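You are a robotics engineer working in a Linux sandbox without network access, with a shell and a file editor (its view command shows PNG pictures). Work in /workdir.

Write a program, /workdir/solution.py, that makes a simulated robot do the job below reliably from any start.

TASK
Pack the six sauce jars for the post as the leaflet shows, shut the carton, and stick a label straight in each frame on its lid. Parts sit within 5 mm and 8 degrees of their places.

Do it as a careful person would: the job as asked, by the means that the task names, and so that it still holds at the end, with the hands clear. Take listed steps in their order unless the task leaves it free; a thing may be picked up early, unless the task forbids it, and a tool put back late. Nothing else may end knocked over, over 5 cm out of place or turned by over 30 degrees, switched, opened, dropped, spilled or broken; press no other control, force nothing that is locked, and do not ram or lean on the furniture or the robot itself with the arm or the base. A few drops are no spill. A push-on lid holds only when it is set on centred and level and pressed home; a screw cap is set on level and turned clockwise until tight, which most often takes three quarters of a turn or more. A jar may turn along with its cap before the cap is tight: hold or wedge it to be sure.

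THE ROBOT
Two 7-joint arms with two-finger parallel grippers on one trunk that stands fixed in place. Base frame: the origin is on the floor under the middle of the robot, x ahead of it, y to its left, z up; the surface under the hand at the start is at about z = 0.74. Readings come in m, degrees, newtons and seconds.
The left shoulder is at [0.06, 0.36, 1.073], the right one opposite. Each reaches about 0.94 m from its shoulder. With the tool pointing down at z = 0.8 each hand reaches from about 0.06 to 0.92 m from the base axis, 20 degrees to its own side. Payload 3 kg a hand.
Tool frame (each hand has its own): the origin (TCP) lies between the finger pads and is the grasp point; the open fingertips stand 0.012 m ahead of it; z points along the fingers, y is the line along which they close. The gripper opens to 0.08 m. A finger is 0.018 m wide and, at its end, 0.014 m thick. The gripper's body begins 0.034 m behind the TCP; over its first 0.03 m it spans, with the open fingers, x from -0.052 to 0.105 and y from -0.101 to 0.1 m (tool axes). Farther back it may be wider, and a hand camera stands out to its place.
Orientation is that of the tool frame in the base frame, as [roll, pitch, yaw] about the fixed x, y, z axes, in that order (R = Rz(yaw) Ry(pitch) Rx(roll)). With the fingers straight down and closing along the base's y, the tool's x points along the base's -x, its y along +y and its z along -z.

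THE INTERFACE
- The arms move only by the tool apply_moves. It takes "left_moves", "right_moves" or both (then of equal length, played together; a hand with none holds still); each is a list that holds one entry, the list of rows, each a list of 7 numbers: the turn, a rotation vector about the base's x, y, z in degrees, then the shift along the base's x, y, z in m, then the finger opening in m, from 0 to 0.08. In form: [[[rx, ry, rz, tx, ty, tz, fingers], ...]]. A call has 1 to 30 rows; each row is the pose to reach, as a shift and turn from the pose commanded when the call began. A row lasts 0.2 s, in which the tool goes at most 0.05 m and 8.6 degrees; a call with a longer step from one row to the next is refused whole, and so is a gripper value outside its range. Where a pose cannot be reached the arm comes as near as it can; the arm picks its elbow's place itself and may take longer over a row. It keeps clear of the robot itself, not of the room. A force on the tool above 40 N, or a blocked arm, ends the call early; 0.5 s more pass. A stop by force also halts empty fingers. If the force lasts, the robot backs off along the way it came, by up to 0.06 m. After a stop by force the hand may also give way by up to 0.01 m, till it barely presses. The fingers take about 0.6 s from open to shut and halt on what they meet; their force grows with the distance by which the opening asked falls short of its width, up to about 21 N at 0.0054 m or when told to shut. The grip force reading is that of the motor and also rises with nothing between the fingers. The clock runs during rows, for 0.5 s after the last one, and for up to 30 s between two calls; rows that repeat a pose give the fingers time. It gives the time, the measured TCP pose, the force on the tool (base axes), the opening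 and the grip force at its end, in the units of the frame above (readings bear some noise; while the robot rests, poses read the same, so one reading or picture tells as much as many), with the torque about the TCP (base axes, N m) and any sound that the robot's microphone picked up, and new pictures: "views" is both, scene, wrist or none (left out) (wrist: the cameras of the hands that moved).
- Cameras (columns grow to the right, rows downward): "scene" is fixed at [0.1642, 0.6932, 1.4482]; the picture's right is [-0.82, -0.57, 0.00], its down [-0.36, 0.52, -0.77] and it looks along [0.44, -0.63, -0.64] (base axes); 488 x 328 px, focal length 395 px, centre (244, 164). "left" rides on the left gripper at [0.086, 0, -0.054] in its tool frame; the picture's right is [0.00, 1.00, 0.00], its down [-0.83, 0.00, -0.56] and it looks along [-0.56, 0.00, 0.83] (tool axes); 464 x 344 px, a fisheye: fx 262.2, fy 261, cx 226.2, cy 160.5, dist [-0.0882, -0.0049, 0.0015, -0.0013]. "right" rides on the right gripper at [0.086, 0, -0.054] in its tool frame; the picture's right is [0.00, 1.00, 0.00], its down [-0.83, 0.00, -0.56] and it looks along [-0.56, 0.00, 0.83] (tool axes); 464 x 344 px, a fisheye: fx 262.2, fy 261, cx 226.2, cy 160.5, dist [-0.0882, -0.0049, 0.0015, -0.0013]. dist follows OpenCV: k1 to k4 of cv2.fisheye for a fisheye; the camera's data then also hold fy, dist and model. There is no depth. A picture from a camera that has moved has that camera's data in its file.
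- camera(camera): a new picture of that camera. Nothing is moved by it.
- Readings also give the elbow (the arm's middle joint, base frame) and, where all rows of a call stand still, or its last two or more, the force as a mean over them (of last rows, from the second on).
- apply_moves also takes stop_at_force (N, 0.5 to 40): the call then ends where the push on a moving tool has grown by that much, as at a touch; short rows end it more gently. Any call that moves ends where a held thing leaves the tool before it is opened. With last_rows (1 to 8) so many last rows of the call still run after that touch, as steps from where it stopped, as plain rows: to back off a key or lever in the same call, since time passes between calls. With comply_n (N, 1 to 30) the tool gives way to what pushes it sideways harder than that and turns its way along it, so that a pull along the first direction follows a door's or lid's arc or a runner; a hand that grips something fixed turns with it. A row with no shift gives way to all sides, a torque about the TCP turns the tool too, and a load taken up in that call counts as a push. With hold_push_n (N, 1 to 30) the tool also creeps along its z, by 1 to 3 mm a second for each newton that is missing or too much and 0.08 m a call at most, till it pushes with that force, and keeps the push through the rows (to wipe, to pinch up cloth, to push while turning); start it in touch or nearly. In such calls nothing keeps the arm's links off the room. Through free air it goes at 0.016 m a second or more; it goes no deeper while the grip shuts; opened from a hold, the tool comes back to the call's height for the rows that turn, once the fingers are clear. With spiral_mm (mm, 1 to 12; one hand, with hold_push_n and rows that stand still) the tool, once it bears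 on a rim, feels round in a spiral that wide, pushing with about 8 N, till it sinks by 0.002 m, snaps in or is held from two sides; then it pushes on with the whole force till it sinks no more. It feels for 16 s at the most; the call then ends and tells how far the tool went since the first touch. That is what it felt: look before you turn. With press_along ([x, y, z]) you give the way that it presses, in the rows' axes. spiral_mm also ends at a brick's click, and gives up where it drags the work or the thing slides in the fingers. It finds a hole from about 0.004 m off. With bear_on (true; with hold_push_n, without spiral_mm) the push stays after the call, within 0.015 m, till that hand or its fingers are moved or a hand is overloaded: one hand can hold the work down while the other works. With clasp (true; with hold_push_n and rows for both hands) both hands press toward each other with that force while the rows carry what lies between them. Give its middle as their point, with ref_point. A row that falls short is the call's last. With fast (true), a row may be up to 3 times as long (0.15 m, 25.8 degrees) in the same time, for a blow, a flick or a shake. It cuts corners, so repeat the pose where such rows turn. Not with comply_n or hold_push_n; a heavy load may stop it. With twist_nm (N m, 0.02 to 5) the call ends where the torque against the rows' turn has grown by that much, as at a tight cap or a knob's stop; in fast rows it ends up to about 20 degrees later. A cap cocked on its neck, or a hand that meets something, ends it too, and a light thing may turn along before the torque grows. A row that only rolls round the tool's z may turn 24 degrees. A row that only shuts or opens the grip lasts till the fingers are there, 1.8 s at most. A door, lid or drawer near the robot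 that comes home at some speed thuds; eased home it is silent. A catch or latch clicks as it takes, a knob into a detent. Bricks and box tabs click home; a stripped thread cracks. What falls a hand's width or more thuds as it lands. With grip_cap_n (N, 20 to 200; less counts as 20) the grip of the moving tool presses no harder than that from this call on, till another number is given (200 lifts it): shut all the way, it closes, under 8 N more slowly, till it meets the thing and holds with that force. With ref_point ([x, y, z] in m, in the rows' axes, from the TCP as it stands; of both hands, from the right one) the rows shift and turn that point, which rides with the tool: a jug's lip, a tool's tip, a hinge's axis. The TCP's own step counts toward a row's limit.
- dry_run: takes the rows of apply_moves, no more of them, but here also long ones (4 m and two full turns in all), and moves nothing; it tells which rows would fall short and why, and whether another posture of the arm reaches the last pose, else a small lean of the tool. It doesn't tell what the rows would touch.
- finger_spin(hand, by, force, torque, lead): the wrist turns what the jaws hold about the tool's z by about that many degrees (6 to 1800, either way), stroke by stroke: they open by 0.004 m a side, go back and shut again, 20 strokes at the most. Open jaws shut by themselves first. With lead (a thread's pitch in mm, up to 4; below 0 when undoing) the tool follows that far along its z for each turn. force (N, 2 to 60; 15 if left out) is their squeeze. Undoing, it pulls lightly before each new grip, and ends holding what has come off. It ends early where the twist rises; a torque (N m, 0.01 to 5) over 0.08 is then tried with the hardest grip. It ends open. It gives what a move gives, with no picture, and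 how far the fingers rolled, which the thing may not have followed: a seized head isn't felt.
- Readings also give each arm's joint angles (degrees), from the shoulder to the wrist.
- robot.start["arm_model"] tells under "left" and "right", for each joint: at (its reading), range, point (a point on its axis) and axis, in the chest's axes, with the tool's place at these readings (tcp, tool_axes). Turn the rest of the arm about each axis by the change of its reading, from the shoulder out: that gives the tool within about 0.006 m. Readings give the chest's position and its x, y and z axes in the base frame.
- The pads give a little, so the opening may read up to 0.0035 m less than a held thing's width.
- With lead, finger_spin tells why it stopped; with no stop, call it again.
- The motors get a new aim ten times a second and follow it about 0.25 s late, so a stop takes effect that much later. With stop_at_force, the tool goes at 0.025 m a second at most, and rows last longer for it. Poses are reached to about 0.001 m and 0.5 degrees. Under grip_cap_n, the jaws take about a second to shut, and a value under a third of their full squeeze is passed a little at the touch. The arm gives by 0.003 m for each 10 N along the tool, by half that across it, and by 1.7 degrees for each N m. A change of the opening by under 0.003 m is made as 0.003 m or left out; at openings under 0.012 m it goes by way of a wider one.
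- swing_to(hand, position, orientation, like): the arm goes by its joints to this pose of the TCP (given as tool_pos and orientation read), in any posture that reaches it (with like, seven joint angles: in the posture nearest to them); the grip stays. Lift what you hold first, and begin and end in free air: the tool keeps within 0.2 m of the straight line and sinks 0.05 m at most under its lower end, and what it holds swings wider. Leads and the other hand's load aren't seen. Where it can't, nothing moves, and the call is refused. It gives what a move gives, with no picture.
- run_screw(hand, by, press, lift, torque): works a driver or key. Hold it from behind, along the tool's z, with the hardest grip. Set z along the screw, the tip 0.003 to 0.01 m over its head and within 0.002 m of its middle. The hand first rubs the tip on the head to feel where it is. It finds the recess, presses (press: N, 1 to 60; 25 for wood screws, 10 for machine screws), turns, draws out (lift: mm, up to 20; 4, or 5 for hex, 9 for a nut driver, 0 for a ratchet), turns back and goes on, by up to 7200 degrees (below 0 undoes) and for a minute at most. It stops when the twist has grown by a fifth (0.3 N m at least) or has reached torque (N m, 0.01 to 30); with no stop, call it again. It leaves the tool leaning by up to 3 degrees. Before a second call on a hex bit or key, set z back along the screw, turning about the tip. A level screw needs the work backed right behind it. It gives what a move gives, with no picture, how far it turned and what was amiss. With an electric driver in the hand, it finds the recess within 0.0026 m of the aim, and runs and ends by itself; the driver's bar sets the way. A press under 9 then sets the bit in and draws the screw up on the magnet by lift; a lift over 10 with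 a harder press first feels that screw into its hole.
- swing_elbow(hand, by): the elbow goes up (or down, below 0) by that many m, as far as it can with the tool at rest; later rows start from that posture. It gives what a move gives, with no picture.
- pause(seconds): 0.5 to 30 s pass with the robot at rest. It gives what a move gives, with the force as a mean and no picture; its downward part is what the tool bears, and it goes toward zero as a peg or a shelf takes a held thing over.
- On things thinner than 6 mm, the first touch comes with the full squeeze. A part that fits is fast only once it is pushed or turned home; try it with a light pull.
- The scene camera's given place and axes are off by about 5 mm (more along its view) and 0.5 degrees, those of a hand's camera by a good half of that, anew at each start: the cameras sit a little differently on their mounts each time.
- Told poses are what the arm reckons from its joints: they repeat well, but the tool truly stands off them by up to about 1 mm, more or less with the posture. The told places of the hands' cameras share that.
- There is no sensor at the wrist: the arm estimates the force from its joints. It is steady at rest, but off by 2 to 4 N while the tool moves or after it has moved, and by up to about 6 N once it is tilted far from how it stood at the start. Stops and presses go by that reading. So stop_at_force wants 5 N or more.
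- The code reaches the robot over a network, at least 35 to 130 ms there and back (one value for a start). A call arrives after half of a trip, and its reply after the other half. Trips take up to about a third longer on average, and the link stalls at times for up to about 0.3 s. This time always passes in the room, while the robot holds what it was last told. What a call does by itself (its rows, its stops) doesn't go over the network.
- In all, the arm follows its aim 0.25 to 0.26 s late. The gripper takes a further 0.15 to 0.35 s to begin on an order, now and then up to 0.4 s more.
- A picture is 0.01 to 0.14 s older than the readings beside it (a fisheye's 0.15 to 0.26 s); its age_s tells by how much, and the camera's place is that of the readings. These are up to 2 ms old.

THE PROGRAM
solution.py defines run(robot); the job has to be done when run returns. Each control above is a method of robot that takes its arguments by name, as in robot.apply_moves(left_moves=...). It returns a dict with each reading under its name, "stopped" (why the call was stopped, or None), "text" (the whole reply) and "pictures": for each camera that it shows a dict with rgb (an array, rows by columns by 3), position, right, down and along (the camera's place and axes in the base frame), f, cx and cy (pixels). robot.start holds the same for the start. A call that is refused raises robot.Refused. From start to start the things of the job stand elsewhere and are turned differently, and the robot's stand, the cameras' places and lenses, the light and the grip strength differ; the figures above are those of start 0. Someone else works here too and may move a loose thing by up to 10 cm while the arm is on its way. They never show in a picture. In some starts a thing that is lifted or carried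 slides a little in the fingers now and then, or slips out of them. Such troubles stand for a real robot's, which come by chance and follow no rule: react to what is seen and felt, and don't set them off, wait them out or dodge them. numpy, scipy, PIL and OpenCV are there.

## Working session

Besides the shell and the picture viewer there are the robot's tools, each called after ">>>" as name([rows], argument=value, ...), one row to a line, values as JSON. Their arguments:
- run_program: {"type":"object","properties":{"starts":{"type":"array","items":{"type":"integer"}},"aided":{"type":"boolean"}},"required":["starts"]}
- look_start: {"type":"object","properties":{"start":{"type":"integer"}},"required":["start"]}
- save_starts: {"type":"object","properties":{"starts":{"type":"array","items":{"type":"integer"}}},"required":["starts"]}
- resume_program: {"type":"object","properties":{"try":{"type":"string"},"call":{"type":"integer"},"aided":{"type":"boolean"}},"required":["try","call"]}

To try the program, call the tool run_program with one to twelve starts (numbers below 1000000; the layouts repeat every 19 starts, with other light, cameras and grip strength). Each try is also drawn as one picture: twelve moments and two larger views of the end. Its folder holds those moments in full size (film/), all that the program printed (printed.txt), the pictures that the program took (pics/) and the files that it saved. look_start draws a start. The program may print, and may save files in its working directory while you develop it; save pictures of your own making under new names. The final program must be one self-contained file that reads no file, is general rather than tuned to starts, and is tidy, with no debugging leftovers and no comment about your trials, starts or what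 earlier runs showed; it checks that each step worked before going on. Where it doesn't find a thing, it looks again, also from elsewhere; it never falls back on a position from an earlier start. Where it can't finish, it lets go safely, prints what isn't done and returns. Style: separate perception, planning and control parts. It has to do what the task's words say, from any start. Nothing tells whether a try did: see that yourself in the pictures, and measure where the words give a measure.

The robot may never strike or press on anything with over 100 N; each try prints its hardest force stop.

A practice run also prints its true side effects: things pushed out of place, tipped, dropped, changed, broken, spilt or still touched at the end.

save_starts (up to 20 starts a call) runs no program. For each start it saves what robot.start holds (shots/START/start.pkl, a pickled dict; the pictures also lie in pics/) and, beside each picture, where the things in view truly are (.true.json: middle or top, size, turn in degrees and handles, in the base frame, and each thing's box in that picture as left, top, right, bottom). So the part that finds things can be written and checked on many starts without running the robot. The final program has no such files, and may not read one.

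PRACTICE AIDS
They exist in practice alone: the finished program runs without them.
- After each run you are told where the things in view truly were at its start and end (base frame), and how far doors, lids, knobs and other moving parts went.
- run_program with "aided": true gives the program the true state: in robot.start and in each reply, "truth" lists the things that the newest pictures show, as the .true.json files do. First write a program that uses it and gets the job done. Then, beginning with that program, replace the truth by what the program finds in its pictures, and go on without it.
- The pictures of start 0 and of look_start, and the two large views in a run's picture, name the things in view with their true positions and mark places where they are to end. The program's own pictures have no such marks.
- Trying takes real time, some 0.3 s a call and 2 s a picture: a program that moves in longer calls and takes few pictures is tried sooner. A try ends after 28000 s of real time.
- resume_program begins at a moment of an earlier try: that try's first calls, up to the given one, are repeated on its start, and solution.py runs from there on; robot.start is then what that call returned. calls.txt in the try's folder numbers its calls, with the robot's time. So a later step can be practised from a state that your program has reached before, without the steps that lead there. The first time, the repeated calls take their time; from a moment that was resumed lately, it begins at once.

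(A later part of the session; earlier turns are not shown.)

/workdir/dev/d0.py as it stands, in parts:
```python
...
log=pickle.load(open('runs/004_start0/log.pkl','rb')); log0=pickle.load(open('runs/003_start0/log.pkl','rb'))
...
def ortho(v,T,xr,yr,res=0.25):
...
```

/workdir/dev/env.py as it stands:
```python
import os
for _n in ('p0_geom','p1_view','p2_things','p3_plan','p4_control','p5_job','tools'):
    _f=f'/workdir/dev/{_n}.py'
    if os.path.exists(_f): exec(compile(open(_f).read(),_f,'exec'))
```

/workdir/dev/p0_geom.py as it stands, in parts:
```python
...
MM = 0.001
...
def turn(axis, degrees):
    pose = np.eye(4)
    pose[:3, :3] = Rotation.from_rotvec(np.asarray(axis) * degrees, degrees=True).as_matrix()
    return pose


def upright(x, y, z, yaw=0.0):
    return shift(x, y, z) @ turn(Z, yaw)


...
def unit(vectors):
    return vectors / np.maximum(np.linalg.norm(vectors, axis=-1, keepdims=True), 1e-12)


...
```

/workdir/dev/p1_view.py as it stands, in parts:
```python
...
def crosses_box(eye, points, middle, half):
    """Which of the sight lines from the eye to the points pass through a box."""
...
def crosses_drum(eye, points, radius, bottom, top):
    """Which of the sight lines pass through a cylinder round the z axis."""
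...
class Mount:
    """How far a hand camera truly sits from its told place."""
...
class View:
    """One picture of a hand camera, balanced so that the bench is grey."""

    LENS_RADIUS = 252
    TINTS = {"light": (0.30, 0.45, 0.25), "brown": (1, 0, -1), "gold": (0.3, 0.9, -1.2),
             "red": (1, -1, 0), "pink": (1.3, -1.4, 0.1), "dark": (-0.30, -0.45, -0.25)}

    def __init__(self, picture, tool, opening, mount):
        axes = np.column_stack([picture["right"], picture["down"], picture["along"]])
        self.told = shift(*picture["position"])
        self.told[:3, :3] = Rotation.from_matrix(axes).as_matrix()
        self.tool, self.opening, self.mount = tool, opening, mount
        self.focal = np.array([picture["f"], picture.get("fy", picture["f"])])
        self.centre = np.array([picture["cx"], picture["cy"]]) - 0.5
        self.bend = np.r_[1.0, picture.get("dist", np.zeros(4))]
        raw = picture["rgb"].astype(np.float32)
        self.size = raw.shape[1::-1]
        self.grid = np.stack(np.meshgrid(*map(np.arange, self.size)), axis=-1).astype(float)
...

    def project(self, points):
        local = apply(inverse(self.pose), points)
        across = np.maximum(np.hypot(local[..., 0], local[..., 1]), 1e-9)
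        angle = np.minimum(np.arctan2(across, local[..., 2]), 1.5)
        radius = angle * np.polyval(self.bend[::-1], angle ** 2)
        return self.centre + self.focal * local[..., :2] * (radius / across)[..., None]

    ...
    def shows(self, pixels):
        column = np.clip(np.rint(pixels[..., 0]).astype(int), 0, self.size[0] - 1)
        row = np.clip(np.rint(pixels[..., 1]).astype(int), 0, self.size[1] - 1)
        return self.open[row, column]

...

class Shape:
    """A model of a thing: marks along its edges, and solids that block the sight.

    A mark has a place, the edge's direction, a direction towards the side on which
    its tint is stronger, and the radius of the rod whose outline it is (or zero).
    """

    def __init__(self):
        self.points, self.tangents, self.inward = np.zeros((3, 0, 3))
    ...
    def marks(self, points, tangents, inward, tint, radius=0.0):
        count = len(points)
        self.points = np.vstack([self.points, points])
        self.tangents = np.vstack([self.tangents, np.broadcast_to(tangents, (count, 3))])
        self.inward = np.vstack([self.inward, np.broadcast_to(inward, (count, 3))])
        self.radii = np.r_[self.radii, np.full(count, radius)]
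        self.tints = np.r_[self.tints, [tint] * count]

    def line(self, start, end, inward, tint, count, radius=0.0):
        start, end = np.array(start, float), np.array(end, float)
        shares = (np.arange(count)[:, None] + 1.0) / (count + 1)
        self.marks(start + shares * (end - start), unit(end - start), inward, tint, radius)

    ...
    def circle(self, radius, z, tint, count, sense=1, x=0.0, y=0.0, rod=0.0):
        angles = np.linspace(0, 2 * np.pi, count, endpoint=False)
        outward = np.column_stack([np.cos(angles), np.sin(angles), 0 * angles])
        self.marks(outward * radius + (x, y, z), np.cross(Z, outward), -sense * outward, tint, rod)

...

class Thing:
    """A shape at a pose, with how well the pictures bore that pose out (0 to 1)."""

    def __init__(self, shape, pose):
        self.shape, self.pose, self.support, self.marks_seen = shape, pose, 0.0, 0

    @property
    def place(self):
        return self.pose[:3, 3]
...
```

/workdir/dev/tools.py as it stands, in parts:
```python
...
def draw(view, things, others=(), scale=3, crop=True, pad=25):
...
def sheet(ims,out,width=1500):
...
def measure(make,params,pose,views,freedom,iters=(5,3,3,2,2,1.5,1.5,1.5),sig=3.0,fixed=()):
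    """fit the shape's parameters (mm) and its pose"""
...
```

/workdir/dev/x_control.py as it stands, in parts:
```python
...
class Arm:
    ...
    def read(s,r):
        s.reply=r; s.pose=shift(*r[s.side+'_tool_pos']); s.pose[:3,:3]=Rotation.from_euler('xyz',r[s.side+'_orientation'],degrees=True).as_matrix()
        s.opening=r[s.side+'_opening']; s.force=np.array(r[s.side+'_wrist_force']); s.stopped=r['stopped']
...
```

View /workdir/tmp/a.png

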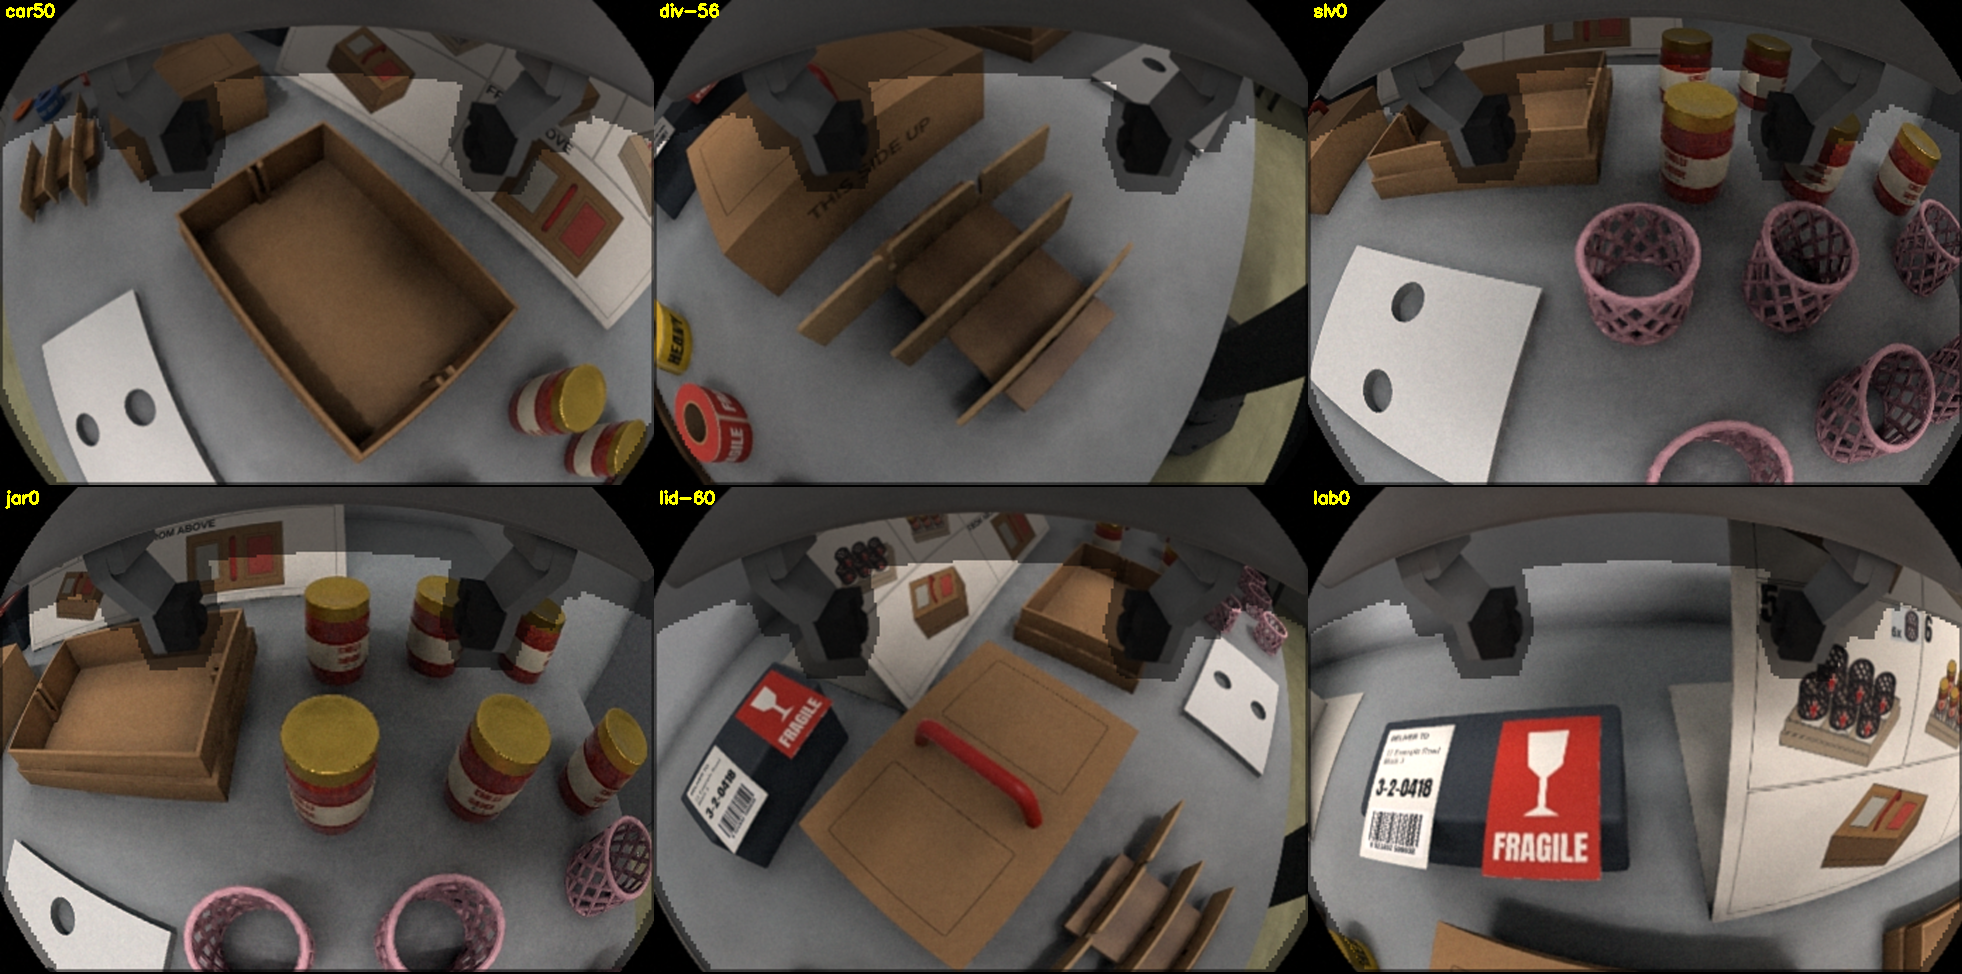

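```bash
cd /workdir; cat > dev/sv.py <<'E'
exec(open("/workdir/dev/env.py").read())
np.set_printoptions(legacy='1.25',suppress=True,precision=3)
def survey(s):
    f=sorted(glob.glob(f'/workdir/runs/0[01][019]_start{s}/log.pkl'))[-1]
    M={'left':Mount(),'right':Mount()}
    return [View(p,T,o,M[side]) for n,side,p,T,o in pickle.load(open(f,'rb'))]
def truth(s):
    out={}
    for f in glob.glob(f'/workdir/shots/{s}/pics/*.true.json'):
        j=json.load(open(f))
        if isinstance(j,dict): j=j.get('things')
        for t in j or []:
            m=t.get('middle',t.get('top'))
            L=out.setdefault(t['name'],[])
            if not any(np.linalg.norm(np.array(m)-a[0])<0.01 for a in L): L.append((np.array(m),t.get('turn',t.get('turned'))))
    return out
E
head -c 500 shots/0/pics/000_scene.true.json; echo; python3 - <<'E'
exec(open('dev/sv.py').read())
S={k:[] for k in ('carton','pad','cap','sleeve','div')}
for s in range(19):
    V=survey(s); T=truth(s)
    def smp(k,P):
        for v in V:
            px=v.project(P); ok=v.shows(px)&(np.linalg.norm(P-v.eye,axis=1)<0.5)
            for p in px[ok]: S[k].append(v.rgb[int(round(p[1])),int(round(p[0]))])
    c=T['jar carton'][0][0]; smp('carton',c+np.random.uniform(-.05,.05,(20,3))*[1,1,0.3])
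    c=T['foam pad'][0][0]; smp('pad',c+np.random.uniform(-.01,.01,(5,3))*[1,1,0])
    for c,_ in T['sauce jar']: smp('cap',c+[0,0,0.035]+np.random.uniform(-.012,.012,(5,3))*[1,1,0])
    for c,_ in T['net sleeve']:
        a=np.random.uniform(0,7,5); smp('sleeve',c+[0,0,0.022]+0.0245*np.c_[np.cos(a),np.sin(a),0*a])
for k,v in S.items():
    if not v: continue
    v=np.array(v)+0.03; l=np.log(v)
    print(k,len(v),'r/g',np.percentile(l[:,0]-l[:,1],[5,25,50,75,95]),'b/g',np.percentile(l[:,2]-l[:,1],[5,25,50,75,95]),'g',np.percentile(v[:,1],[5,50,95]))
exec(open('dev/d0.py').read())
for name,vk,c,r in (('label','lab0',1510,740),('handle','lid-60',980,768),('jarred','jar0',330,820),('lid','lid-60',1000,700),('floor','div-56',1260,300),('leaf','lab0',1780,840),('feeder','lab0',1465,780),('rack','div-56',1010,320)):
    v=V[vk]; x=463-(c%654)/1.41; y=343-(r%487)/1.41; p=v.rgb[int(y)-1:int(y)+2,int(x)-1:int(x)+2].mean((0,1))+0.03
    print(name,np.log(p[0]/p[1]).round(2),np.log(p[2]/p[1]).round(2),p[1].round(2))
def jar(r,zt,zc,rb,zb):
    s=Shape(); s.circle(r*MM,zt*MM,'gold',24)
    a=np.linspace(0,2*np.pi,24,endpoint=False); o=np.c_[np.cos(a),np.sin(a),0*a]
    s.marks(o*r*MM+[0,0,zc*MM],np.cross(Z,o),Z,'gold'); s.marks(o*rb*MM+[0,0,zb*MM],np.cross(Z,o),Z,'red')
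    for sg in (1,-1):
        s.line((0,0,60*MM),(0,0,68*MM),X,'gold',2,sg*r*MM); s.line((0,0,4*MM),(0,0,56*MM),X,'red',8,sg*rb*MM)
    s.drums.append((21*MM,2*MM,69*MM)); return s
t=measure(jar,dict(r=22,zt=70,zc=60,rb=22,zb=1),upright(.586,-.164,.74),[V[k] for k in ('jar0','jar60','slv0','slv60','o_slv')],ON_BENCH)
def slv(R,r,z,Rb,zb):
    s=Shape(); s.circle(R*MM,z*MM,'pink',24,rod=r*MM); s.circle(R*MM,z*MM,'pink',24,rod=-r*MM); s.circle(Rb*MM,zb*MM,'pink',24); return s
u=measure(slv,dict(R=24.5,r=2,z=46,Rb=26,zb=1),upright(.497,-.129,.74),[V[k] for k in ('jar0','jar60','slv0','slv60','o_slv')],ON_BENCH)
# leaflet ortho
L=upright(0.7795,0.021,0.74,-84.4)@turn(X,60)
im=ortho(V['o_leafB'],L,(-230,230),(-20,320),0.6)
sheet([draw(V['jar0'],[t]),draw(V['slv0'],[t]),draw(V['slv0'],[u]),draw(V['jar0'],[u]),im],'tmp/a.png',1300)
E
```

```text
{"time_s": 0.0, "things": [{"name": "jar carton", "centre": [0.654, -0.001, 0.763], "size": [0.2, 0.138, 0.046], "yaw": -90.0, "tilt": 0, "foot_top_z": [0.74, 0.786], "box": [203, 124, 286, 191]}, {"name": "foam pad", "centre": [0.455, 0.018, 0.745], "size": [0.172, 0.12, 0.01], "yaw": -100.0, "tilt": 0, "foot_top_z": [0.74, 0.75], "box": [266, 164, 346, 223]}, {"name": "long divider", "centre": [0.535, 0.299, 0.764], "size": [0.184, 0.003, 0.034], "yaw": -101.0, "tilt": 0, "foot_top_z": [0.747,Traceback (most recent call last):
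  File "<stdin>", line 4, in <module>
  File "<string>", line 15, in truth
  File "<string>", line 15, in <genexpr>
TypeError: unsupported operand type(s) for -: 'NoneType' and 'NoneType'
```

View /workdir/tmp/a.png

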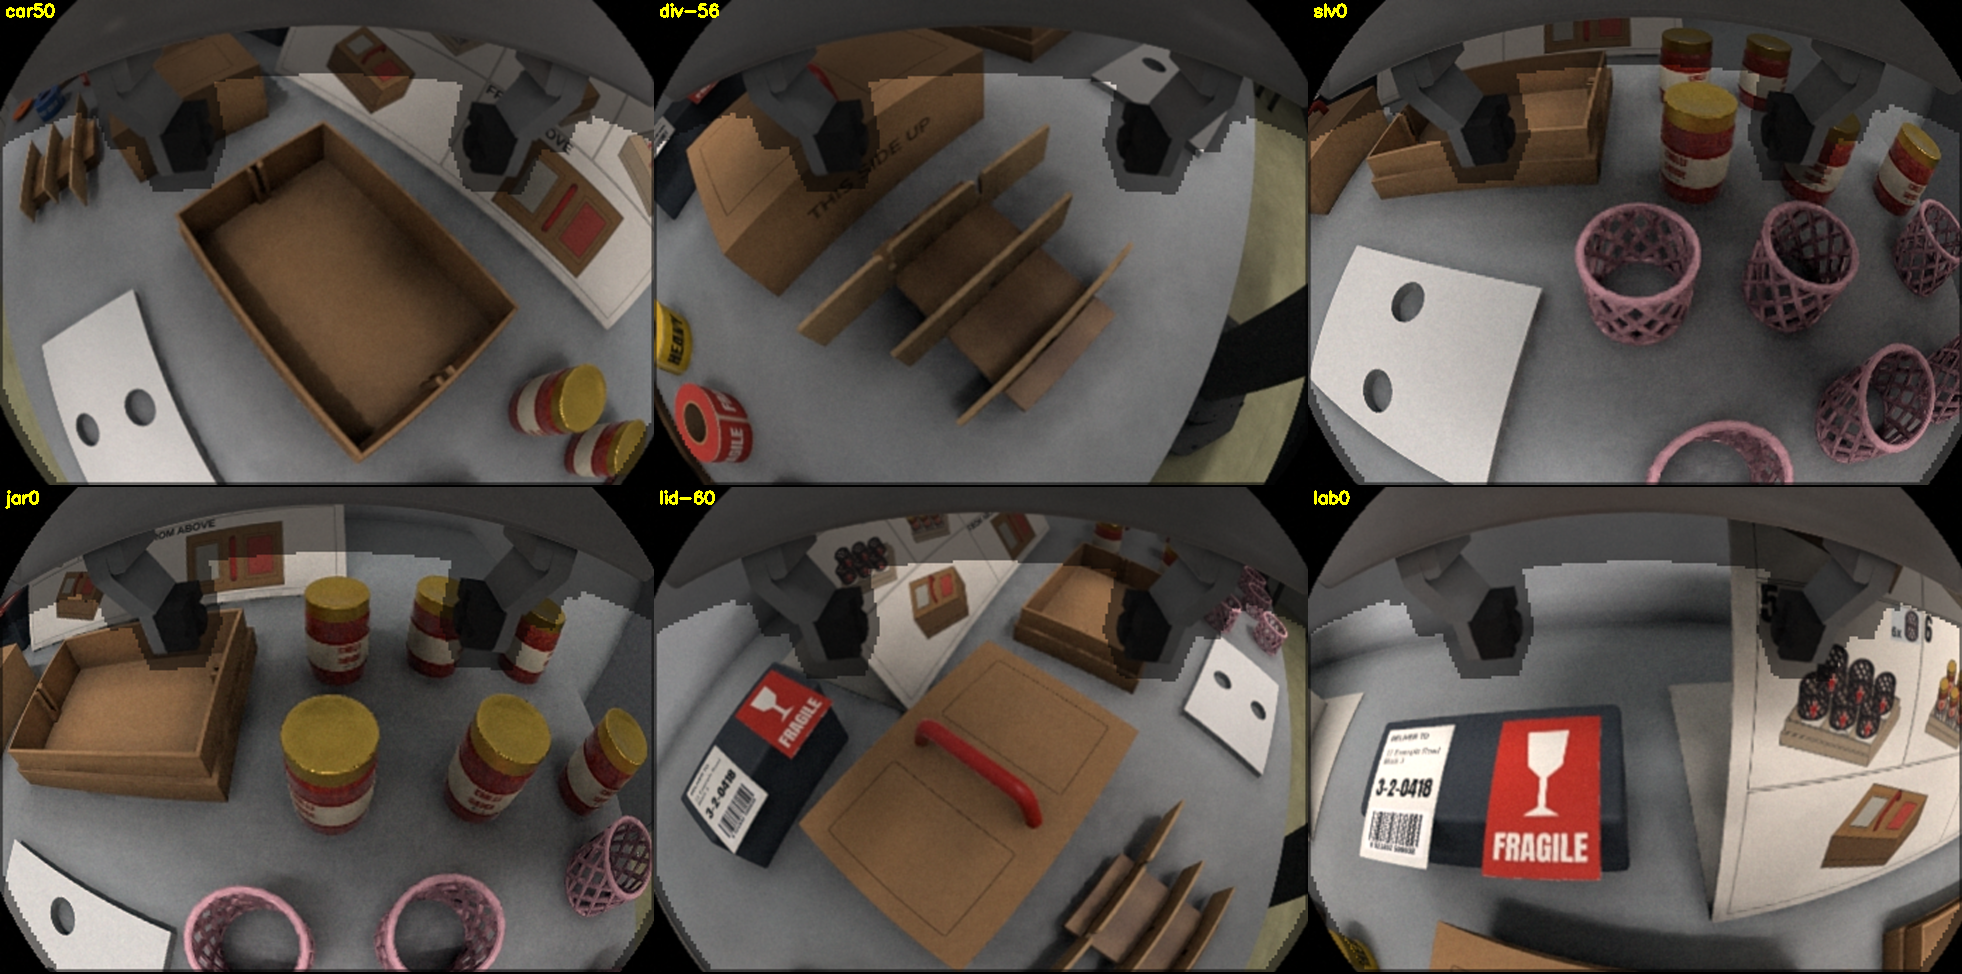

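```bash
cd /workdir; sed -i "s/m=t.get('middle',t.get('top'))/m=t['centre']/; s/t.get('turn',t.get('turned'))/t['yaw']/" dev/sv.py; rm tmp/a.png; cat > dev/t5.py <<'E'
exec(open('dev/sv.py').read())
S={k:[] for k in ('carton','pad','cap','sleeve','div')}
for s in range(19):
    V=survey(s); T=truth(s)
    def smp(k,P):
        for v in V:
            px=v.project(P); ok=v.shows(px)&(np.linalg.norm(P-v.eye,axis=1)<0.5)
            for p in px[ok]: S[k].append(v.rgb[int(round(p[1])),int(round(p[0]))])
    c=T['jar carton'][0][0]; smp('carton',c+np.random.uniform(-.05,.05,(20,3))*[1,1,0.3])
    c=T['foam pad'][0][0]; smp('pad',c+np.random.uniform(-.01,.01,(5,3))*[1,1,0])
    for c,_ in T['sauce jar']: smp('cap',c+[0,0,0.035]+np.random.uniform(-.012,.012,(5,3))*[1,1,0])
    for c,_ in T['net sleeve']:
        a=np.random.uniform(0,7,5); smp('sleeve',c+[0,0,0.022]+0.0245*np.c_[np.cos(a),np.sin(a),0*a])
for k,v in S.items():
    if not v: continue
    v=np.array(v)+0.03; l=np.log(v)
    print(k,len(v),'r/g',np.percentile(l[:,0]-l[:,1],[5,25,50,75,95]),'b/g',np.percentile(l[:,2]-l[:,1],[5,25,50,75,95]),'g',np.percentile(v[:,1],[5,50,95]))
exec(open('dev/d0.py').read())
for name,vk,c,r in (('label','lab0',1510,740),('handle','lid-60',980,768),('jarred','jar0',330,820),('lid','lid-60',1000,700),('floor','div-56',1260,300),('leaf','lab0',1780,840),('feeder','lab0',1465,780),('rack','div-56',1010,320)):
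    v=V[vk]; x=463-(c%654)/1.41; y=343-(r%487)/1.41; p=v.rgb[int(y)-1:int(y)+2,int(x)-1:int(x)+2].mean((0,1))+0.03
    print(name,np.log(p[0]/p[1]).round(2),np.log(p[2]/p[1]).round(2),p[1].round(2))
def jar(r,zt,zc,rb,zb):
    s=Shape(); s.circle(r*MM,zt*MM,'gold',24)
    a=np.linspace(0,2*np.pi,24,endpoint=False); o=np.c_[np.cos(a),np.sin(a),0*a]
    s.marks(o*r*MM+[0,0,zc*MM],np.cross(Z,o),Z,'gold'); s.marks(o*rb*MM+[0,0,zb*MM],np.cross(Z,o),Z,'red')
    for sg in (1,-1):
        s.line((0,0,60*MM),(0,0,68*MM),X,'gold',2,sg*r*MM); s.line((0,0,4*MM),(0,0,56*MM),X,'red',8,sg*rb*MM)
    s.drums.append((20*MM,2*MM,69*MM)); return s
t=measure(jar,dict(r=22,zt=70,zc=60,rb=22,zb=1),upright(.586,-.164,.74),[V[k] for k in ('jar0','jar60','slv0','slv60','o_slv')],ON_BENCH)
def slv(R,r,z,Rb,zb):
    s=Shape(); s.circle(R*MM,z*MM,'pink',24,rod=r*MM); s.circle(R*MM,z*MM,'pink',24,rod=-r*MM); s.circle(Rb*MM,zb*MM,'pink',24); return s
u=measure(slv,dict(R=24.5,r=2,z=46,Rb=26,zb=1),upright(.497,-.129,.74),[V[k] for k in ('jar0','jar60','slv0','slv60','o_slv')],ON_BENCH)
L=upright(0.7795,0.021,0.74,-84.4)@turn(X,60)
im=ortho(V['o_leafB'],L,(-230,230),(-20,320),0.6)
sheet([draw(V['jar0'],[t],pad=8),draw(V['slv0'],[t],pad=8),draw(V['slv0'],[u],pad=8),draw(V['jar0'],[u],pad=8),im],'tmp/a.png',1200)
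E
python3 dev/t5.py
```

```text
carton 1893 r/g [0.272 0.288 0.298 0.309 0.337] b/g [-0.417 -0.38  -0.365 -0.349 -0.327] g [0.525 0.831 1.089]
pad 335 r/g [0.009 0.018 0.024 0.03  0.041] b/g [-0.035 -0.024 -0.019 -0.014 -0.006] g [1.503 1.713 2.105]
cap 2051 r/g [0.186 0.204 0.215 0.227 0.248] b/g [-0.973 -0.912 -0.881 -0.846 -0.724] g [0.713 0.93  1.417]
sleeve 1840 r/g [0.146 0.232 0.268 0.304 0.381] b/g [0.013 0.034 0.047 0.06  0.088] g [0.543 1.07  1.666]
label 1.26 -0.2 0.52
handle 1.34 -0.11 0.25
jarred 0.12 -0.15 0.94
lid 0.3 -0.36 0.76
floor 0.06 -0.24 0.8
leaf 0.07 -0.07 1.69
feeder -0.06 0.07 0.63
rack 0.31 -0.27 0.39
[587.4 -163.2 740.0 | -0.00 -0.00 6.57] {'r': (21.05, 0.09), 'zt': (69.17, 0.21), 'zc': (58.52, 0.31), 'rb': (22.49, 0.13), 'zb': (3.31, 0.47)} rms 0.62 256
[497.8 -128.4 740.0 | 0.00 -0.00 0.66] {'R': (25.15, 0.07), 'r': (1.8, 0.06), 'z': (46.39, 0.16), 'Rb': (27.4, 0.13), 'zb': (2.37, 0.36)} rms 0.68 285
```

View /workdir/tmp/a.png

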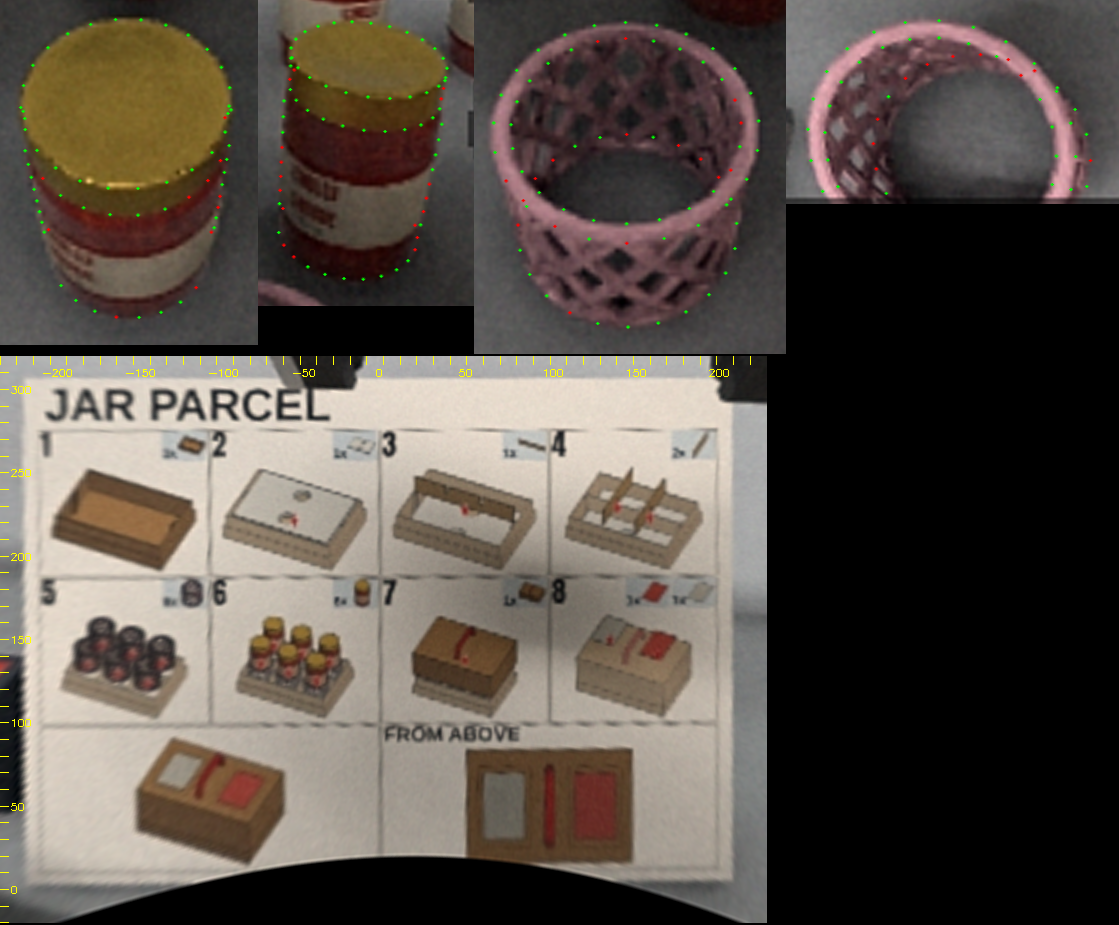

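```bash
cd /workdir; python3 - <<'E'
import re
s=open('dev/p1_view.py').read()
# colour likeness in View
s=s.replace('''             "red": (1, -1, 0), "pink": (1.3, -1.4, 0.1), "dark": (-0.30, -0.45, -0.25)}
''','''             "red": (1, -1, 0), "pink": (1.3, -1.4, 0.1), "dark": (-0.30, -0.45, -0.25)}
    HUES = {"brown": ((0.30, -0.35), (0.10, 0.14)), "gold": ((0.21, -0.85), (0.14, 0.35)),
            "red": ((1.10, -0.15), (0.60, 0.30)), "pink": ((0.27, 0.05), (0.14, 0.09)),
            "white": ((0.02, -0.02), (0.15, 0.15))}     # middle and width of log(r/g), log(b/g)
''')
s=s.replace('''    def project(self, points):''','''    def likeness(self, hue):
        """How well each pixel matches a hue (0 to 1); white also has to be lighter than the bench."""
        if ("hue", hue) not in self.layers:
            logs = np.log(cv2.GaussianBlur(self.rgb, (0, 0), 0.8) + 0.03)
            middle, width = np.float32(self.HUES[hue])
            match = 1 / (1 + (((logs[..., ::2] - logs[..., 1:2] - middle) / width) ** 2).sum(axis=-1) ** 2)
            if hue == "white":
                match = np.clip(logs[..., 1] / 0.5, -0.5, match)
            self.layers["hue", hue] = match
        return self.layers["hue", hue]

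    def project(self, points):''')
a=s.index('class Shape:'); b=s.index('class Thing:')
s=s[:a]+'''def span(low, high, step):
    return np.linspace(low, high, 1 + int(np.ceil(abs(high - low) / step)))


def round_about(radius, count=24):
    angles = np.linspace(0, 2 * np.pi, count, endpoint=False)
    return radius * np.column_stack([np.cos(angles), np.sin(angles)])


def area(x_range, y_range, step=6.0):
    return np.array(list(itertools.product(span(*x_range, step), span(*y_range, step))))


def border(half_x, half_y, step=6.0):
    points = area((-half_x, half_x), (-half_y, half_y), step)
    return points[(np.abs(points) > np.array([half_x, half_y]) - 0.01).any(axis=1)]


class Shape:
    """A model of a thing; its methods take mm, with the origin under the thing's middle.

    Marks lie along its edges. Each has a place, the edge's direction, a direction towards
    the side on which its tint is stronger, and the radius of the rod whose outline it is.
    Patches say where a hue is expected (or not, with a weight below zero).
    Boxes and drums block the sight; the points on their tops keep the hands away.
    """

    def __init__(self, name, period):
        self.name, self.period = name, period       # it looks the same when turned by period
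        self.points, self.tangents, self.inward, self.tops = np.zeros((4, 0, 3))
        self.radii, self.tints = np.zeros(0), np.zeros(0, dtype="U12")
        self.boxes, self.drums, self.patches = [], [], []

    def marks(self, points, tangents, inward, tint, rod=0.0):
        count = len(points)
        self.points = np.vstack([self.points, points * MM])
        self.tangents = np.vstack([self.tangents, np.broadcast_to(tangents, (count, 3))])
        self.inward = np.vstack([self.inward, np.broadcast_to(inward, (count, 3))])
        self.radii = np.r_[self.radii, np.full(count, rod * MM)]
        self.tints = np.r_[self.tints, [tint] * count]

    def line(self, start, end, inward, tint, count, rod=0.0):
        start, end = np.array(start, float), np.array(end, float)
        shares = (np.arange(count)[:, None] + 1.0) / (count + 1)
        self.marks(start + shares * (end - start), unit(end - start), inward, tint, rod)

    def rectangle(self, half_x, half_y, z, tint, counts, sense=1, x=0.0, y=0.0):
        for side in (-1, 1):
            self.line((x - half_x, y + side * half_y, z), (x + half_x, y + side * half_y, z),
                      -sense * side * Y, tint, counts[0])
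            self.line((x + side * half_x, y - half_y, z), (x + side * half_x, y + half_y, z),
                      -sense * side * X, tint, counts[1])

    def circle(self, radius, z, tint, count, sense=1, y=0.0, rod=0.0, inward=None):
        outward = np.column_stack([round_about(1.0, count), np.zeros(count)])
        self.marks(outward * radius + (0, y, z), np.cross(Z, outward),
                   -sense * outward if inward is None else inward, tint, rod)

    def patch(self, hue, weight, z, *points):
        self.patches.append((hue, weight, z * MM, np.vstack(points) * MM))

    def top(self, points, z):
        self.tops = np.vstack([self.tops, np.column_stack([points, np.broadcast_to(z, len(points))]) * MM])

    def box(self, x_range, y_range, z_range):
        low, high = np.array([x_range, y_range, z_range], float).T * MM
        self.boxes.append(((low + high) / 2, np.abs(high - low) / 2))
        self.top(area(x_range, y_range), z_range[1])

    def drum(self, radius, bottom, top):
        self.drums.append((radius * MM, bottom * MM, top * MM))

    def blocks(self, eye, points, margin):
        hidden = np.zeros(points.shape[:-1], bool)
        for middle, half in self.boxes:
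            hidden |= crosses_box(eye, points, middle, np.maximum(half + margin, 1e-5))
        for radius, bottom, top in self.drums:
            hidden |= crosses_drum(eye, points, radius + margin, bottom - margin, top + margin)
        return hidden


'''+s[b:]
s+='''

class Survey:
    """Searches a part of the bench for things, by where their hues lie in all the given views."""

    CELL = 3 * MM
    UNSEEN = 0.2        # likeness given to cells that no view shows

    def __init__(self, views, low, high):
        self.views, self.low, self.maps = views, np.array(low, float), {}
        self.grid = np.stack(np.meshgrid(*(np.arange(a, b, self.CELL) for a, b in zip(low, high)),
                                         indexing="ij"), axis=-1)

    def level(self, hue, z):
        """The mean likeness to a hue at a height; near views count most."""
        if (hue, round(z, 4)) not in self.maps:
            points = np.dstack([self.grid, np.full(self.grid.shape[:2], z)])
            weights = np.full(self.grid.shape[:2], 0.1)
            total = weights * self.UNSEEN
            for view in self.views:
                pixels = view.project(points).astype(np.float32)
                weight = view.shows(pixels) / ((points - view.eye) ** 2).sum(axis=-1)
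                total += weight * cv2.remap(view.likeness(hue), pixels, None, cv2.INTER_LINEAR)
                weights += weight
            self.maps[hue, round(z, 4)] = np.float32(total / weights)
        return self.maps[hue, round(z, 4)]

    def scores(self, shape, z, yaw):
        total = 0.0
        for hue, weight, height, points in shape.patches:
            cells = np.rint(points @ turn(Z, yaw)[:2, :2].T / self.CELL).astype(int)
            half = np.abs(cells).max()
            kernel = np.zeros((2 * half + 1, 2 * half + 1), np.float32)
            np.add.at(kernel, tuple((cells + half).T), weight / len(cells))
            total = total + cv2.filter2D(self.level(hue, z + height), -1, kernel, borderType=cv2.BORDER_REPLICATE)
        return total

    def candidates(self, shape, z, count, yaws=None):
        """The likeliest poses, best first, each with its score."""
        yaws = np.arange(0.0, max(shape.period, 1.0), 5.0) if yaws is None else yaws
        stack = np.array([self.scores(shape, z, yaw) for yaw in yaws])
        best = stack.max(axis=0)
        peaks = np.argwhere(best == ndimage.maximum_filter(best, size=13))
        peaks = sorted(map(tuple, peaks), key=lambda cell: -best[cell])[:count]
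        return [(best[cell], upright(*self.grid[cell], z, yaws[np.argmax(stack[(slice(None), *cell)])]))
                for cell in peaks]
'''
open('dev/p1_view.py','w').write(s)
E
cat > dev/p2_things.py <<'E'

# ---------------------------------------------------------------------------
# Perception 2: the things of this job (x runs along a thing, y away from its front)
# ---------------------------------------------------------------------------

BENCH = 0.74
BENCH_AREA = (0.14, -0.56), (1.06, 0.62)


def carton_shape():
    shape = Shape("carton", 180)
    shape.rectangle(96, 65, 46, "light|brown", (22, 16))
    shape.rectangle(93, 62, 46, "light|brown", (22, 16), sense=-1)
    shape.rectangle(100, 69, 24, "brown", (12, 8))
    shape.rectangle(100, 69, 0, "brown", (12, 8))
    for side in (-1, 1):
        shape.box((-96, 96), (side * 62, side * 65), (0, 46))
        shape.box((side * 93, side * 96), (-65, 65), (0, 46))
        shape.box((-100, 100), (side * 65, side * 69), (0, 24))
        shape.box((side * 96, side * 100), (-69, 69), (0, 24))
    shape.patch("brown", 0.5, 42, border(94, 63))
    shape.patch("brown", 0.5, 12, border(96, 65))
    shape.patch("brown", -0.5, 46, border(107, 76))
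    shape.patch("brown", -0.3, 0, border(109, 78))
    return shape


def pad_shape():
    shape = Shape("foam pad", 180)
    shape.rectangle(86, 60, 10, "light", (20, 14))
    for y in (-31, 31):
        shape.circle(14, 10, "light", 14, sense=-1, y=y)
    shape.box((-86, 86), (-60, 60), (0, 10))
    shape.patch("white", 0.6, 10, border(79, 53))
    shape.patch("white", -0.6, 10, border(93, 67))
    shape.patch("white", 0.3, 10, round_about(21) + (0, 31), round_about(21) - (0, 31))
    shape.patch("white", -0.3, 8, round_about(6) + (0, 31), round_about(6) - (0, 31))
    return shape


def divider_shape(name, half):
    shape = Shape(name, 180)
    for side in (-1, 1):
        shape.line((-half, side * 1.5, 34), (half, side * 1.5, 34), -side * Y, "light|brown", int(half / 3.5))
        shape.line((-half, side * 1.5, 0), (half, side * 1.5, 0), Z, "brown", int(half / 7))
        shape.line((side * half, 0, 0), (side * half, 0, 34), -side * X, "brown", 6)
        shape.line((side * half, -1.5, 34), (side * half, 1.5, 34), -side * X, "light|brown", 2)
    shape.box((-half, half), (-1.5, 1.5), (0, 34))
    return shape


def rack_shape():
    """The block in whose slots the dividers stand, with the dividers as its patches."""
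    shape = Shape("rack", 360)
    shape.box((-35, 35), (-60, 60), (0, 17))
    shape.patch("brown", 0.3, 15, area((-28, 28), (-54, 54)))
    shape.patch("brown", 0.4, 26, area((-60, -40), (-42, 0), 42), area((40, 60), (-42, 0), 42))
    shape.patch("brown", 0.4, 26, area((-88, -44), (42, 42)), area((44, 88), (42, 42)))
    shape.patch("brown", -0.4, 26, area((-92, -70), (-42, 0), 21), area((70, 92), (-42, 0), 21),
                area((-104, -100), (36, 48)), area((100, 104), (36, 48)))
    shape.patch("brown", -0.3, 15, area((-80, 80), (72, 72)), area((-60, 60), (-72, -72)))
    return shape


def sleeve_shape():
    shape = Shape("net sleeve", 0)
    shape.circle(25, 46.3, "pink", 28, rod=1.8)
    shape.circle(25, 46.3, "pink", 28, rod=-1.8)
    shape.circle(26.8, 1.5, "pink", 20)
    shape.drum(24.5, 0, 43)
    shape.top(round_about(26.5, 30), 48)
    shape.patch("pink", 1.0, 46, round_about(25, 40))
    shape.patch("pink", -0.5, 46, round_about(34, 40))
    shape.patch("pink", -0.3, 46, round_about(15))
    return shape


def jar_shape():
    shape = Shape("sauce jar", 0)
    shape.circle(21.2, 69.5, "gold", 32)
    shape.circle(21.5, 59, "gold", 24, inward=Z)
    shape.circle(22, 2.5, "red", 20, inward=Z)
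    for side in (-1, 1):
        shape.line((0, 0, 58), (0, 0, 70), X, "gold", 2, rod=side * 21.3)
        shape.line((0, 0, 40), (0, 0, 58), X, "red", 3, rod=side * 22)
    shape.drum(20.8, 1, 69)
    shape.top(np.vstack([round_about(22), round_about(12, 12)]), 70)
    shape.patch("gold", 1.0, 68, round_about(16), round_about(8, 12))
    shape.patch("gold", -0.7, 70, round_about(31))
    return shape


def lid_shape():
    shape = Shape("lid", 180)
    shape.rectangle(100, 69, 67, "light|brown", (22, 16))
    shape.rectangle(100, 69, 0, "brown", (14, 10))
    for side in (-1, 1):
        shape.rectangle(32, 48.75, 67, "line", (6, 9), x=side * 55)
        shape.line((0, -36, 96.5), (0, 36, 96.5), X, "red", 8, rod=side * 5)
    shape.box((-100, 100), (-69, 69), (0, 67))
    shape.box((-4, 4), (-47, 47), (92.5, 100.5))
    shape.patch("brown", 0.6, 66, border(93, 62))
    shape.patch("brown", -0.6, 67, border(108, 77))
    shape.patch("red", 0.6, 96, area((0, 0), (-36, 36)))
    return shape


def label_shape(name, hue):
    shape = Shape(name, 180)
    shape.rectangle(25, 40, 0, "light" if hue == "white" else "red", (10, 16))
    shape.box((-25, 25), (-40, 40), (-0.2, 0))
    shape.patch(hue, 1.0, 0, border(20, 35))
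    shape.patch(hue, -0.8, 0, border(31, 46))
    return shape


def feeder_shape():
    """The dark block on which the labels wait; the origin is midway between them."""
    shape = Shape("label feeder", 360)
    shape.box((-76, 76), (-13, 50), (0, 85))
    shape.patch("red", 0.7, 86, border(20, 35) + (40, 0))
    shape.patch("red", -0.5, 86, border(31, 46) + (40, 0))
    shape.patch("white", 0.4, 86, border(20, 35) - (40, 0))
    shape.patch("white", -0.6, 85, area((-9, 9), (-8, 40)), area((-66, 66), (45, 45)))
    return shape


def leaflet_shape():
    """A sheet leaning back from its lower edge, known by the two lowest drawings."""
    shape = Shape("leaflet", 360)
    back, rise = np.cos(np.radians(60)), np.sin(np.radians(60))
    for up, left, right in ((38, -140, -70), (60, -140, -125), (22, 56, 144), (78, 56, 144)):
        shape.patch("brown", 0.25, up * rise, area((left, right), (up * back,) * 2))
    shape.patch("red", 0.25, 50 * rise, area((118, 134), (50 * back,) * 2))
    shape.patch("brown", -0.6, 50 * rise, *(area(xs, (50 * back,) * 2) for xs in ((-195, -160), (-45, 40), (160, 195))))
    sheet = area((-212, 212), (0, 310), 8)
    shape.top(sheet * (1, back), sheet[:, 1] * rise + 4)
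    return shape


CARTON, PAD, RACK, SLEEVE, JAR = carton_shape(), pad_shape(), rack_shape(), sleeve_shape(), jar_shape()
LID, FEEDER, LEAFLET = lid_shape(), feeder_shape(), leaflet_shape()
LONG, SHORT = divider_shape("long divider", 92), divider_shape("short divider", 61)
FRAGILE, ADDRESS = label_shape("fragile label", "red"), label_shape("address label", "white")
E
cat > dev/t6.py <<'E'
exec(open('dev/sv.py').read())
import time
NAME={'jar carton':CARTON,'foam pad':PAD,'net sleeve':SLEEVE,'sauce jar':JAR}
res={}
for s in map(int,sys.argv[1:]):
    V=survey(s); T=truth(s); t0=time.time(); S=Survey(V,*BENCH_AREA); line=f'{s:2d}'; res[s]={}
    for sh,n,yaws in ((LID,2,None),(CARTON,3,None),(PAD,2,None),(RACK,2,None),(FEEDER,2,None),(LEAFLET,2,np.arange(-135,-44,3.)),(SLEEVE,8,None),(JAR,8,None)):
        c=S.candidates(sh,BENCH,n,yaws); res[s][sh.name]=c
        sc=[x[0] for x in c]
        line+=f' | {sh.name[-6:]} '+(' '.join('%.2f'%x for x in sc) if n<8 else '%.2f-%.2f %.2f'%(sc[0],sc[5],sc[6]))
    print(line,'%.0fs'%(time.time()-t0))
pickle.dump(res,open('tmp/cand%s.pkl'%sys.argv[1],'wb'))
E
(python3 dev/t6.py 0 1 2 3 4 5 6 7 8 9 > tmp/o1.txt &  python3 dev/t6.py 10 11 12 13 14 15 16 17 18 > tmp/o2.txt; wait); cat tmp/o1.txt tmp/o2.txt
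```

```text
 0 | lid 1.01 0.49 | carton 0.54 0.53 0.35 | am pad 0.97 0.49 | rack 0.71 0.68 | feeder 1.13 0.77 | eaflet 0.96 0.74 | sleeve 0.68-0.47 0.22 | ce jar 0.95-0.83 0.48 8s
 1 | lid 1.03 0.46 | carton 0.59 0.50 0.31 | am pad 0.90 0.42 | rack 0.69 0.69 | feeder 0.94 0.58 | eaflet 1.07 0.73 | sleeve 0.66-0.53 0.21 | ce jar 0.96-0.88 0.55 8s
 2 | lid 1.00 0.52 | carton 0.48 0.41 0.26 | am pad 1.00 0.47 | rack 0.72 0.71 | feeder 0.81 0.73 | eaflet 0.89 0.69 | sleeve 0.58-0.38 0.20 | ce jar 0.86-0.80 0.48 9s
 3 | lid 0.96 0.52 | carton 0.56 0.50 0.40 | am pad 0.96 0.49 | rack 0.69 0.67 | feeder 1.16 0.63 | eaflet 1.11 0.73 | sleeve 0.67-0.53 0.24 | ce jar 0.95-0.91 0.46 8s
 4 | lid 1.04 0.50 | carton 0.55 0.52 0.35 | am pad 0.87 0.46 | rack 0.71 0.70 | feeder 1.07 0.64 | eaflet 1.01 0.76 | sleeve 0.84-0.57 0.27 | ce jar 0.98-0.92 0.48 8s
 5 | lid 1.05 0.52 | carton 0.59 0.50 0.38 | am pad 1.01 0.45 | rack 0.78 0.77 | feeder 1.16 0.66 | eaflet 1.04 0.80 | sleeve 0.75-0.42 0.26 | ce jar 0.95-0.88 0.47 8s
 6 | lid 1.05 0.47 | carton 0.57 0.55 0.31 | am pad 0.79 0.40 | rack 0.72 0.72 | feeder 1.06 0.72 | eaflet 0.97 0.76 | sleeve 0.82-0.49 0.23 | ce jar 0.97-0.89 0.48 9s
 7 | lid 1.03 0.54 | carton 0.63 0.62 0.37 | am pad 1.00 0.48 | rack 0.76 0.72 | feeder 1.18 0.77 | eaflet 1.14 0.81 | sleeve 0.88-0.56 0.30 | ce jar 0.95-0.88 0.65 8s
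 8 | lid 1.03 0.47 | carton 0.52 0.51 0.36 | am pad 0.98 0.45 | rack 0.71 0.69 | feeder 0.92 0.70 | eaflet 1.10 0.75 | sleeve 0.59-0.48 0.21 | ce jar 0.94-0.82 0.57 8s
 9 | lid 0.98 0.50 | carton 0.62 0.52 0.38 | am pad 1.00 0.51 | rack 0.77 0.73 | feeder 1.11 0.67 | eaflet 1.07 0.77 | sleeve 0.77-0.55 0.28 | ce jar 0.96-0.89 0.39 8s
10 | lid 0.98 0.44 | carton 0.62 0.49 0.32 | am pad 0.97 0.51 | rack 0.71 0.69 | feeder 0.92 0.62 | eaflet 1.08 0.89 | sleeve 0.83-0.56 0.28 | ce jar 0.97-0.90 0.49 9s
11 | lid 0.93 0.40 | carton 0.54 0.54 0.32 | am pad 0.89 0.40 | rack 0.68 0.67 | feeder 0.89 0.60 | eaflet 1.00 0.78 | sleeve 0.68-0.49 0.22 | ce jar 0.94-0.79 0.47 9s
12 | lid 1.02 0.43 | carton 0.55 0.54 0.35 | am pad 0.99 0.48 | rack 0.70 0.70 | feeder 1.04 0.62 | eaflet 1.11 0.74 | sleeve 0.74-0.56 0.26 | ce jar 0.98-0.89 0.44 8s
13 | lid 0.98 0.40 | carton 0.60 0.53 0.32 | am pad 0.98 0.51 | rack 0.71 0.70 | feeder 0.77 0.62 | eaflet 1.15 0.79 | sleeve 0.78-0.52 0.23 | ce jar 0.93-0.89 0.44 8s
14 | lid 0.92 0.53 | carton 0.55 0.49 0.30 | am pad 0.90 0.44 | rack 0.69 0.69 | feeder 0.92 0.68 | eaflet 1.01 0.73 | sleeve 0.73-0.49 0.21 | ce jar 0.96-0.87 0.48 8s
15 | lid 1.01 0.47 | carton 0.49 0.44 0.31 | am pad 1.04 0.51 | rack 0.70 0.69 | feeder 0.91 0.68 | eaflet 1.05 0.83 | sleeve 0.63-0.50 0.25 | ce jar 0.92-0.88 0.41 9s
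16 | lid 0.97 0.42 | carton 0.58 0.55 0.34 | am pad 0.94 0.51 | rack 0.75 0.71 | feeder 0.85 0.56 | eaflet 1.12 0.82 | sleeve 0.79-0.52 0.28 | ce jar 0.95-0.89 0.41 8s
17 | lid 1.01 0.51 | carton 0.55 0.54 0.37 | am pad 0.94 0.47 | rack 0.70 0.70 | feeder 1.11 0.68 | eaflet 1.09 0.78 | sleeve 0.72-0.59 0.23 | ce jar 0.97-0.88 0.40 8s
18 | lid 0.98 0.48 | carton 0.52 0.48 0.37 | am pad 1.01 0.48 | rack 0.69 0.68 | feeder 0.90 0.63 | eaflet 1.07 0.74 | sleeve 0.66-0.51 0.21 | ce jar 0.95-0.88 0.52 8s
```

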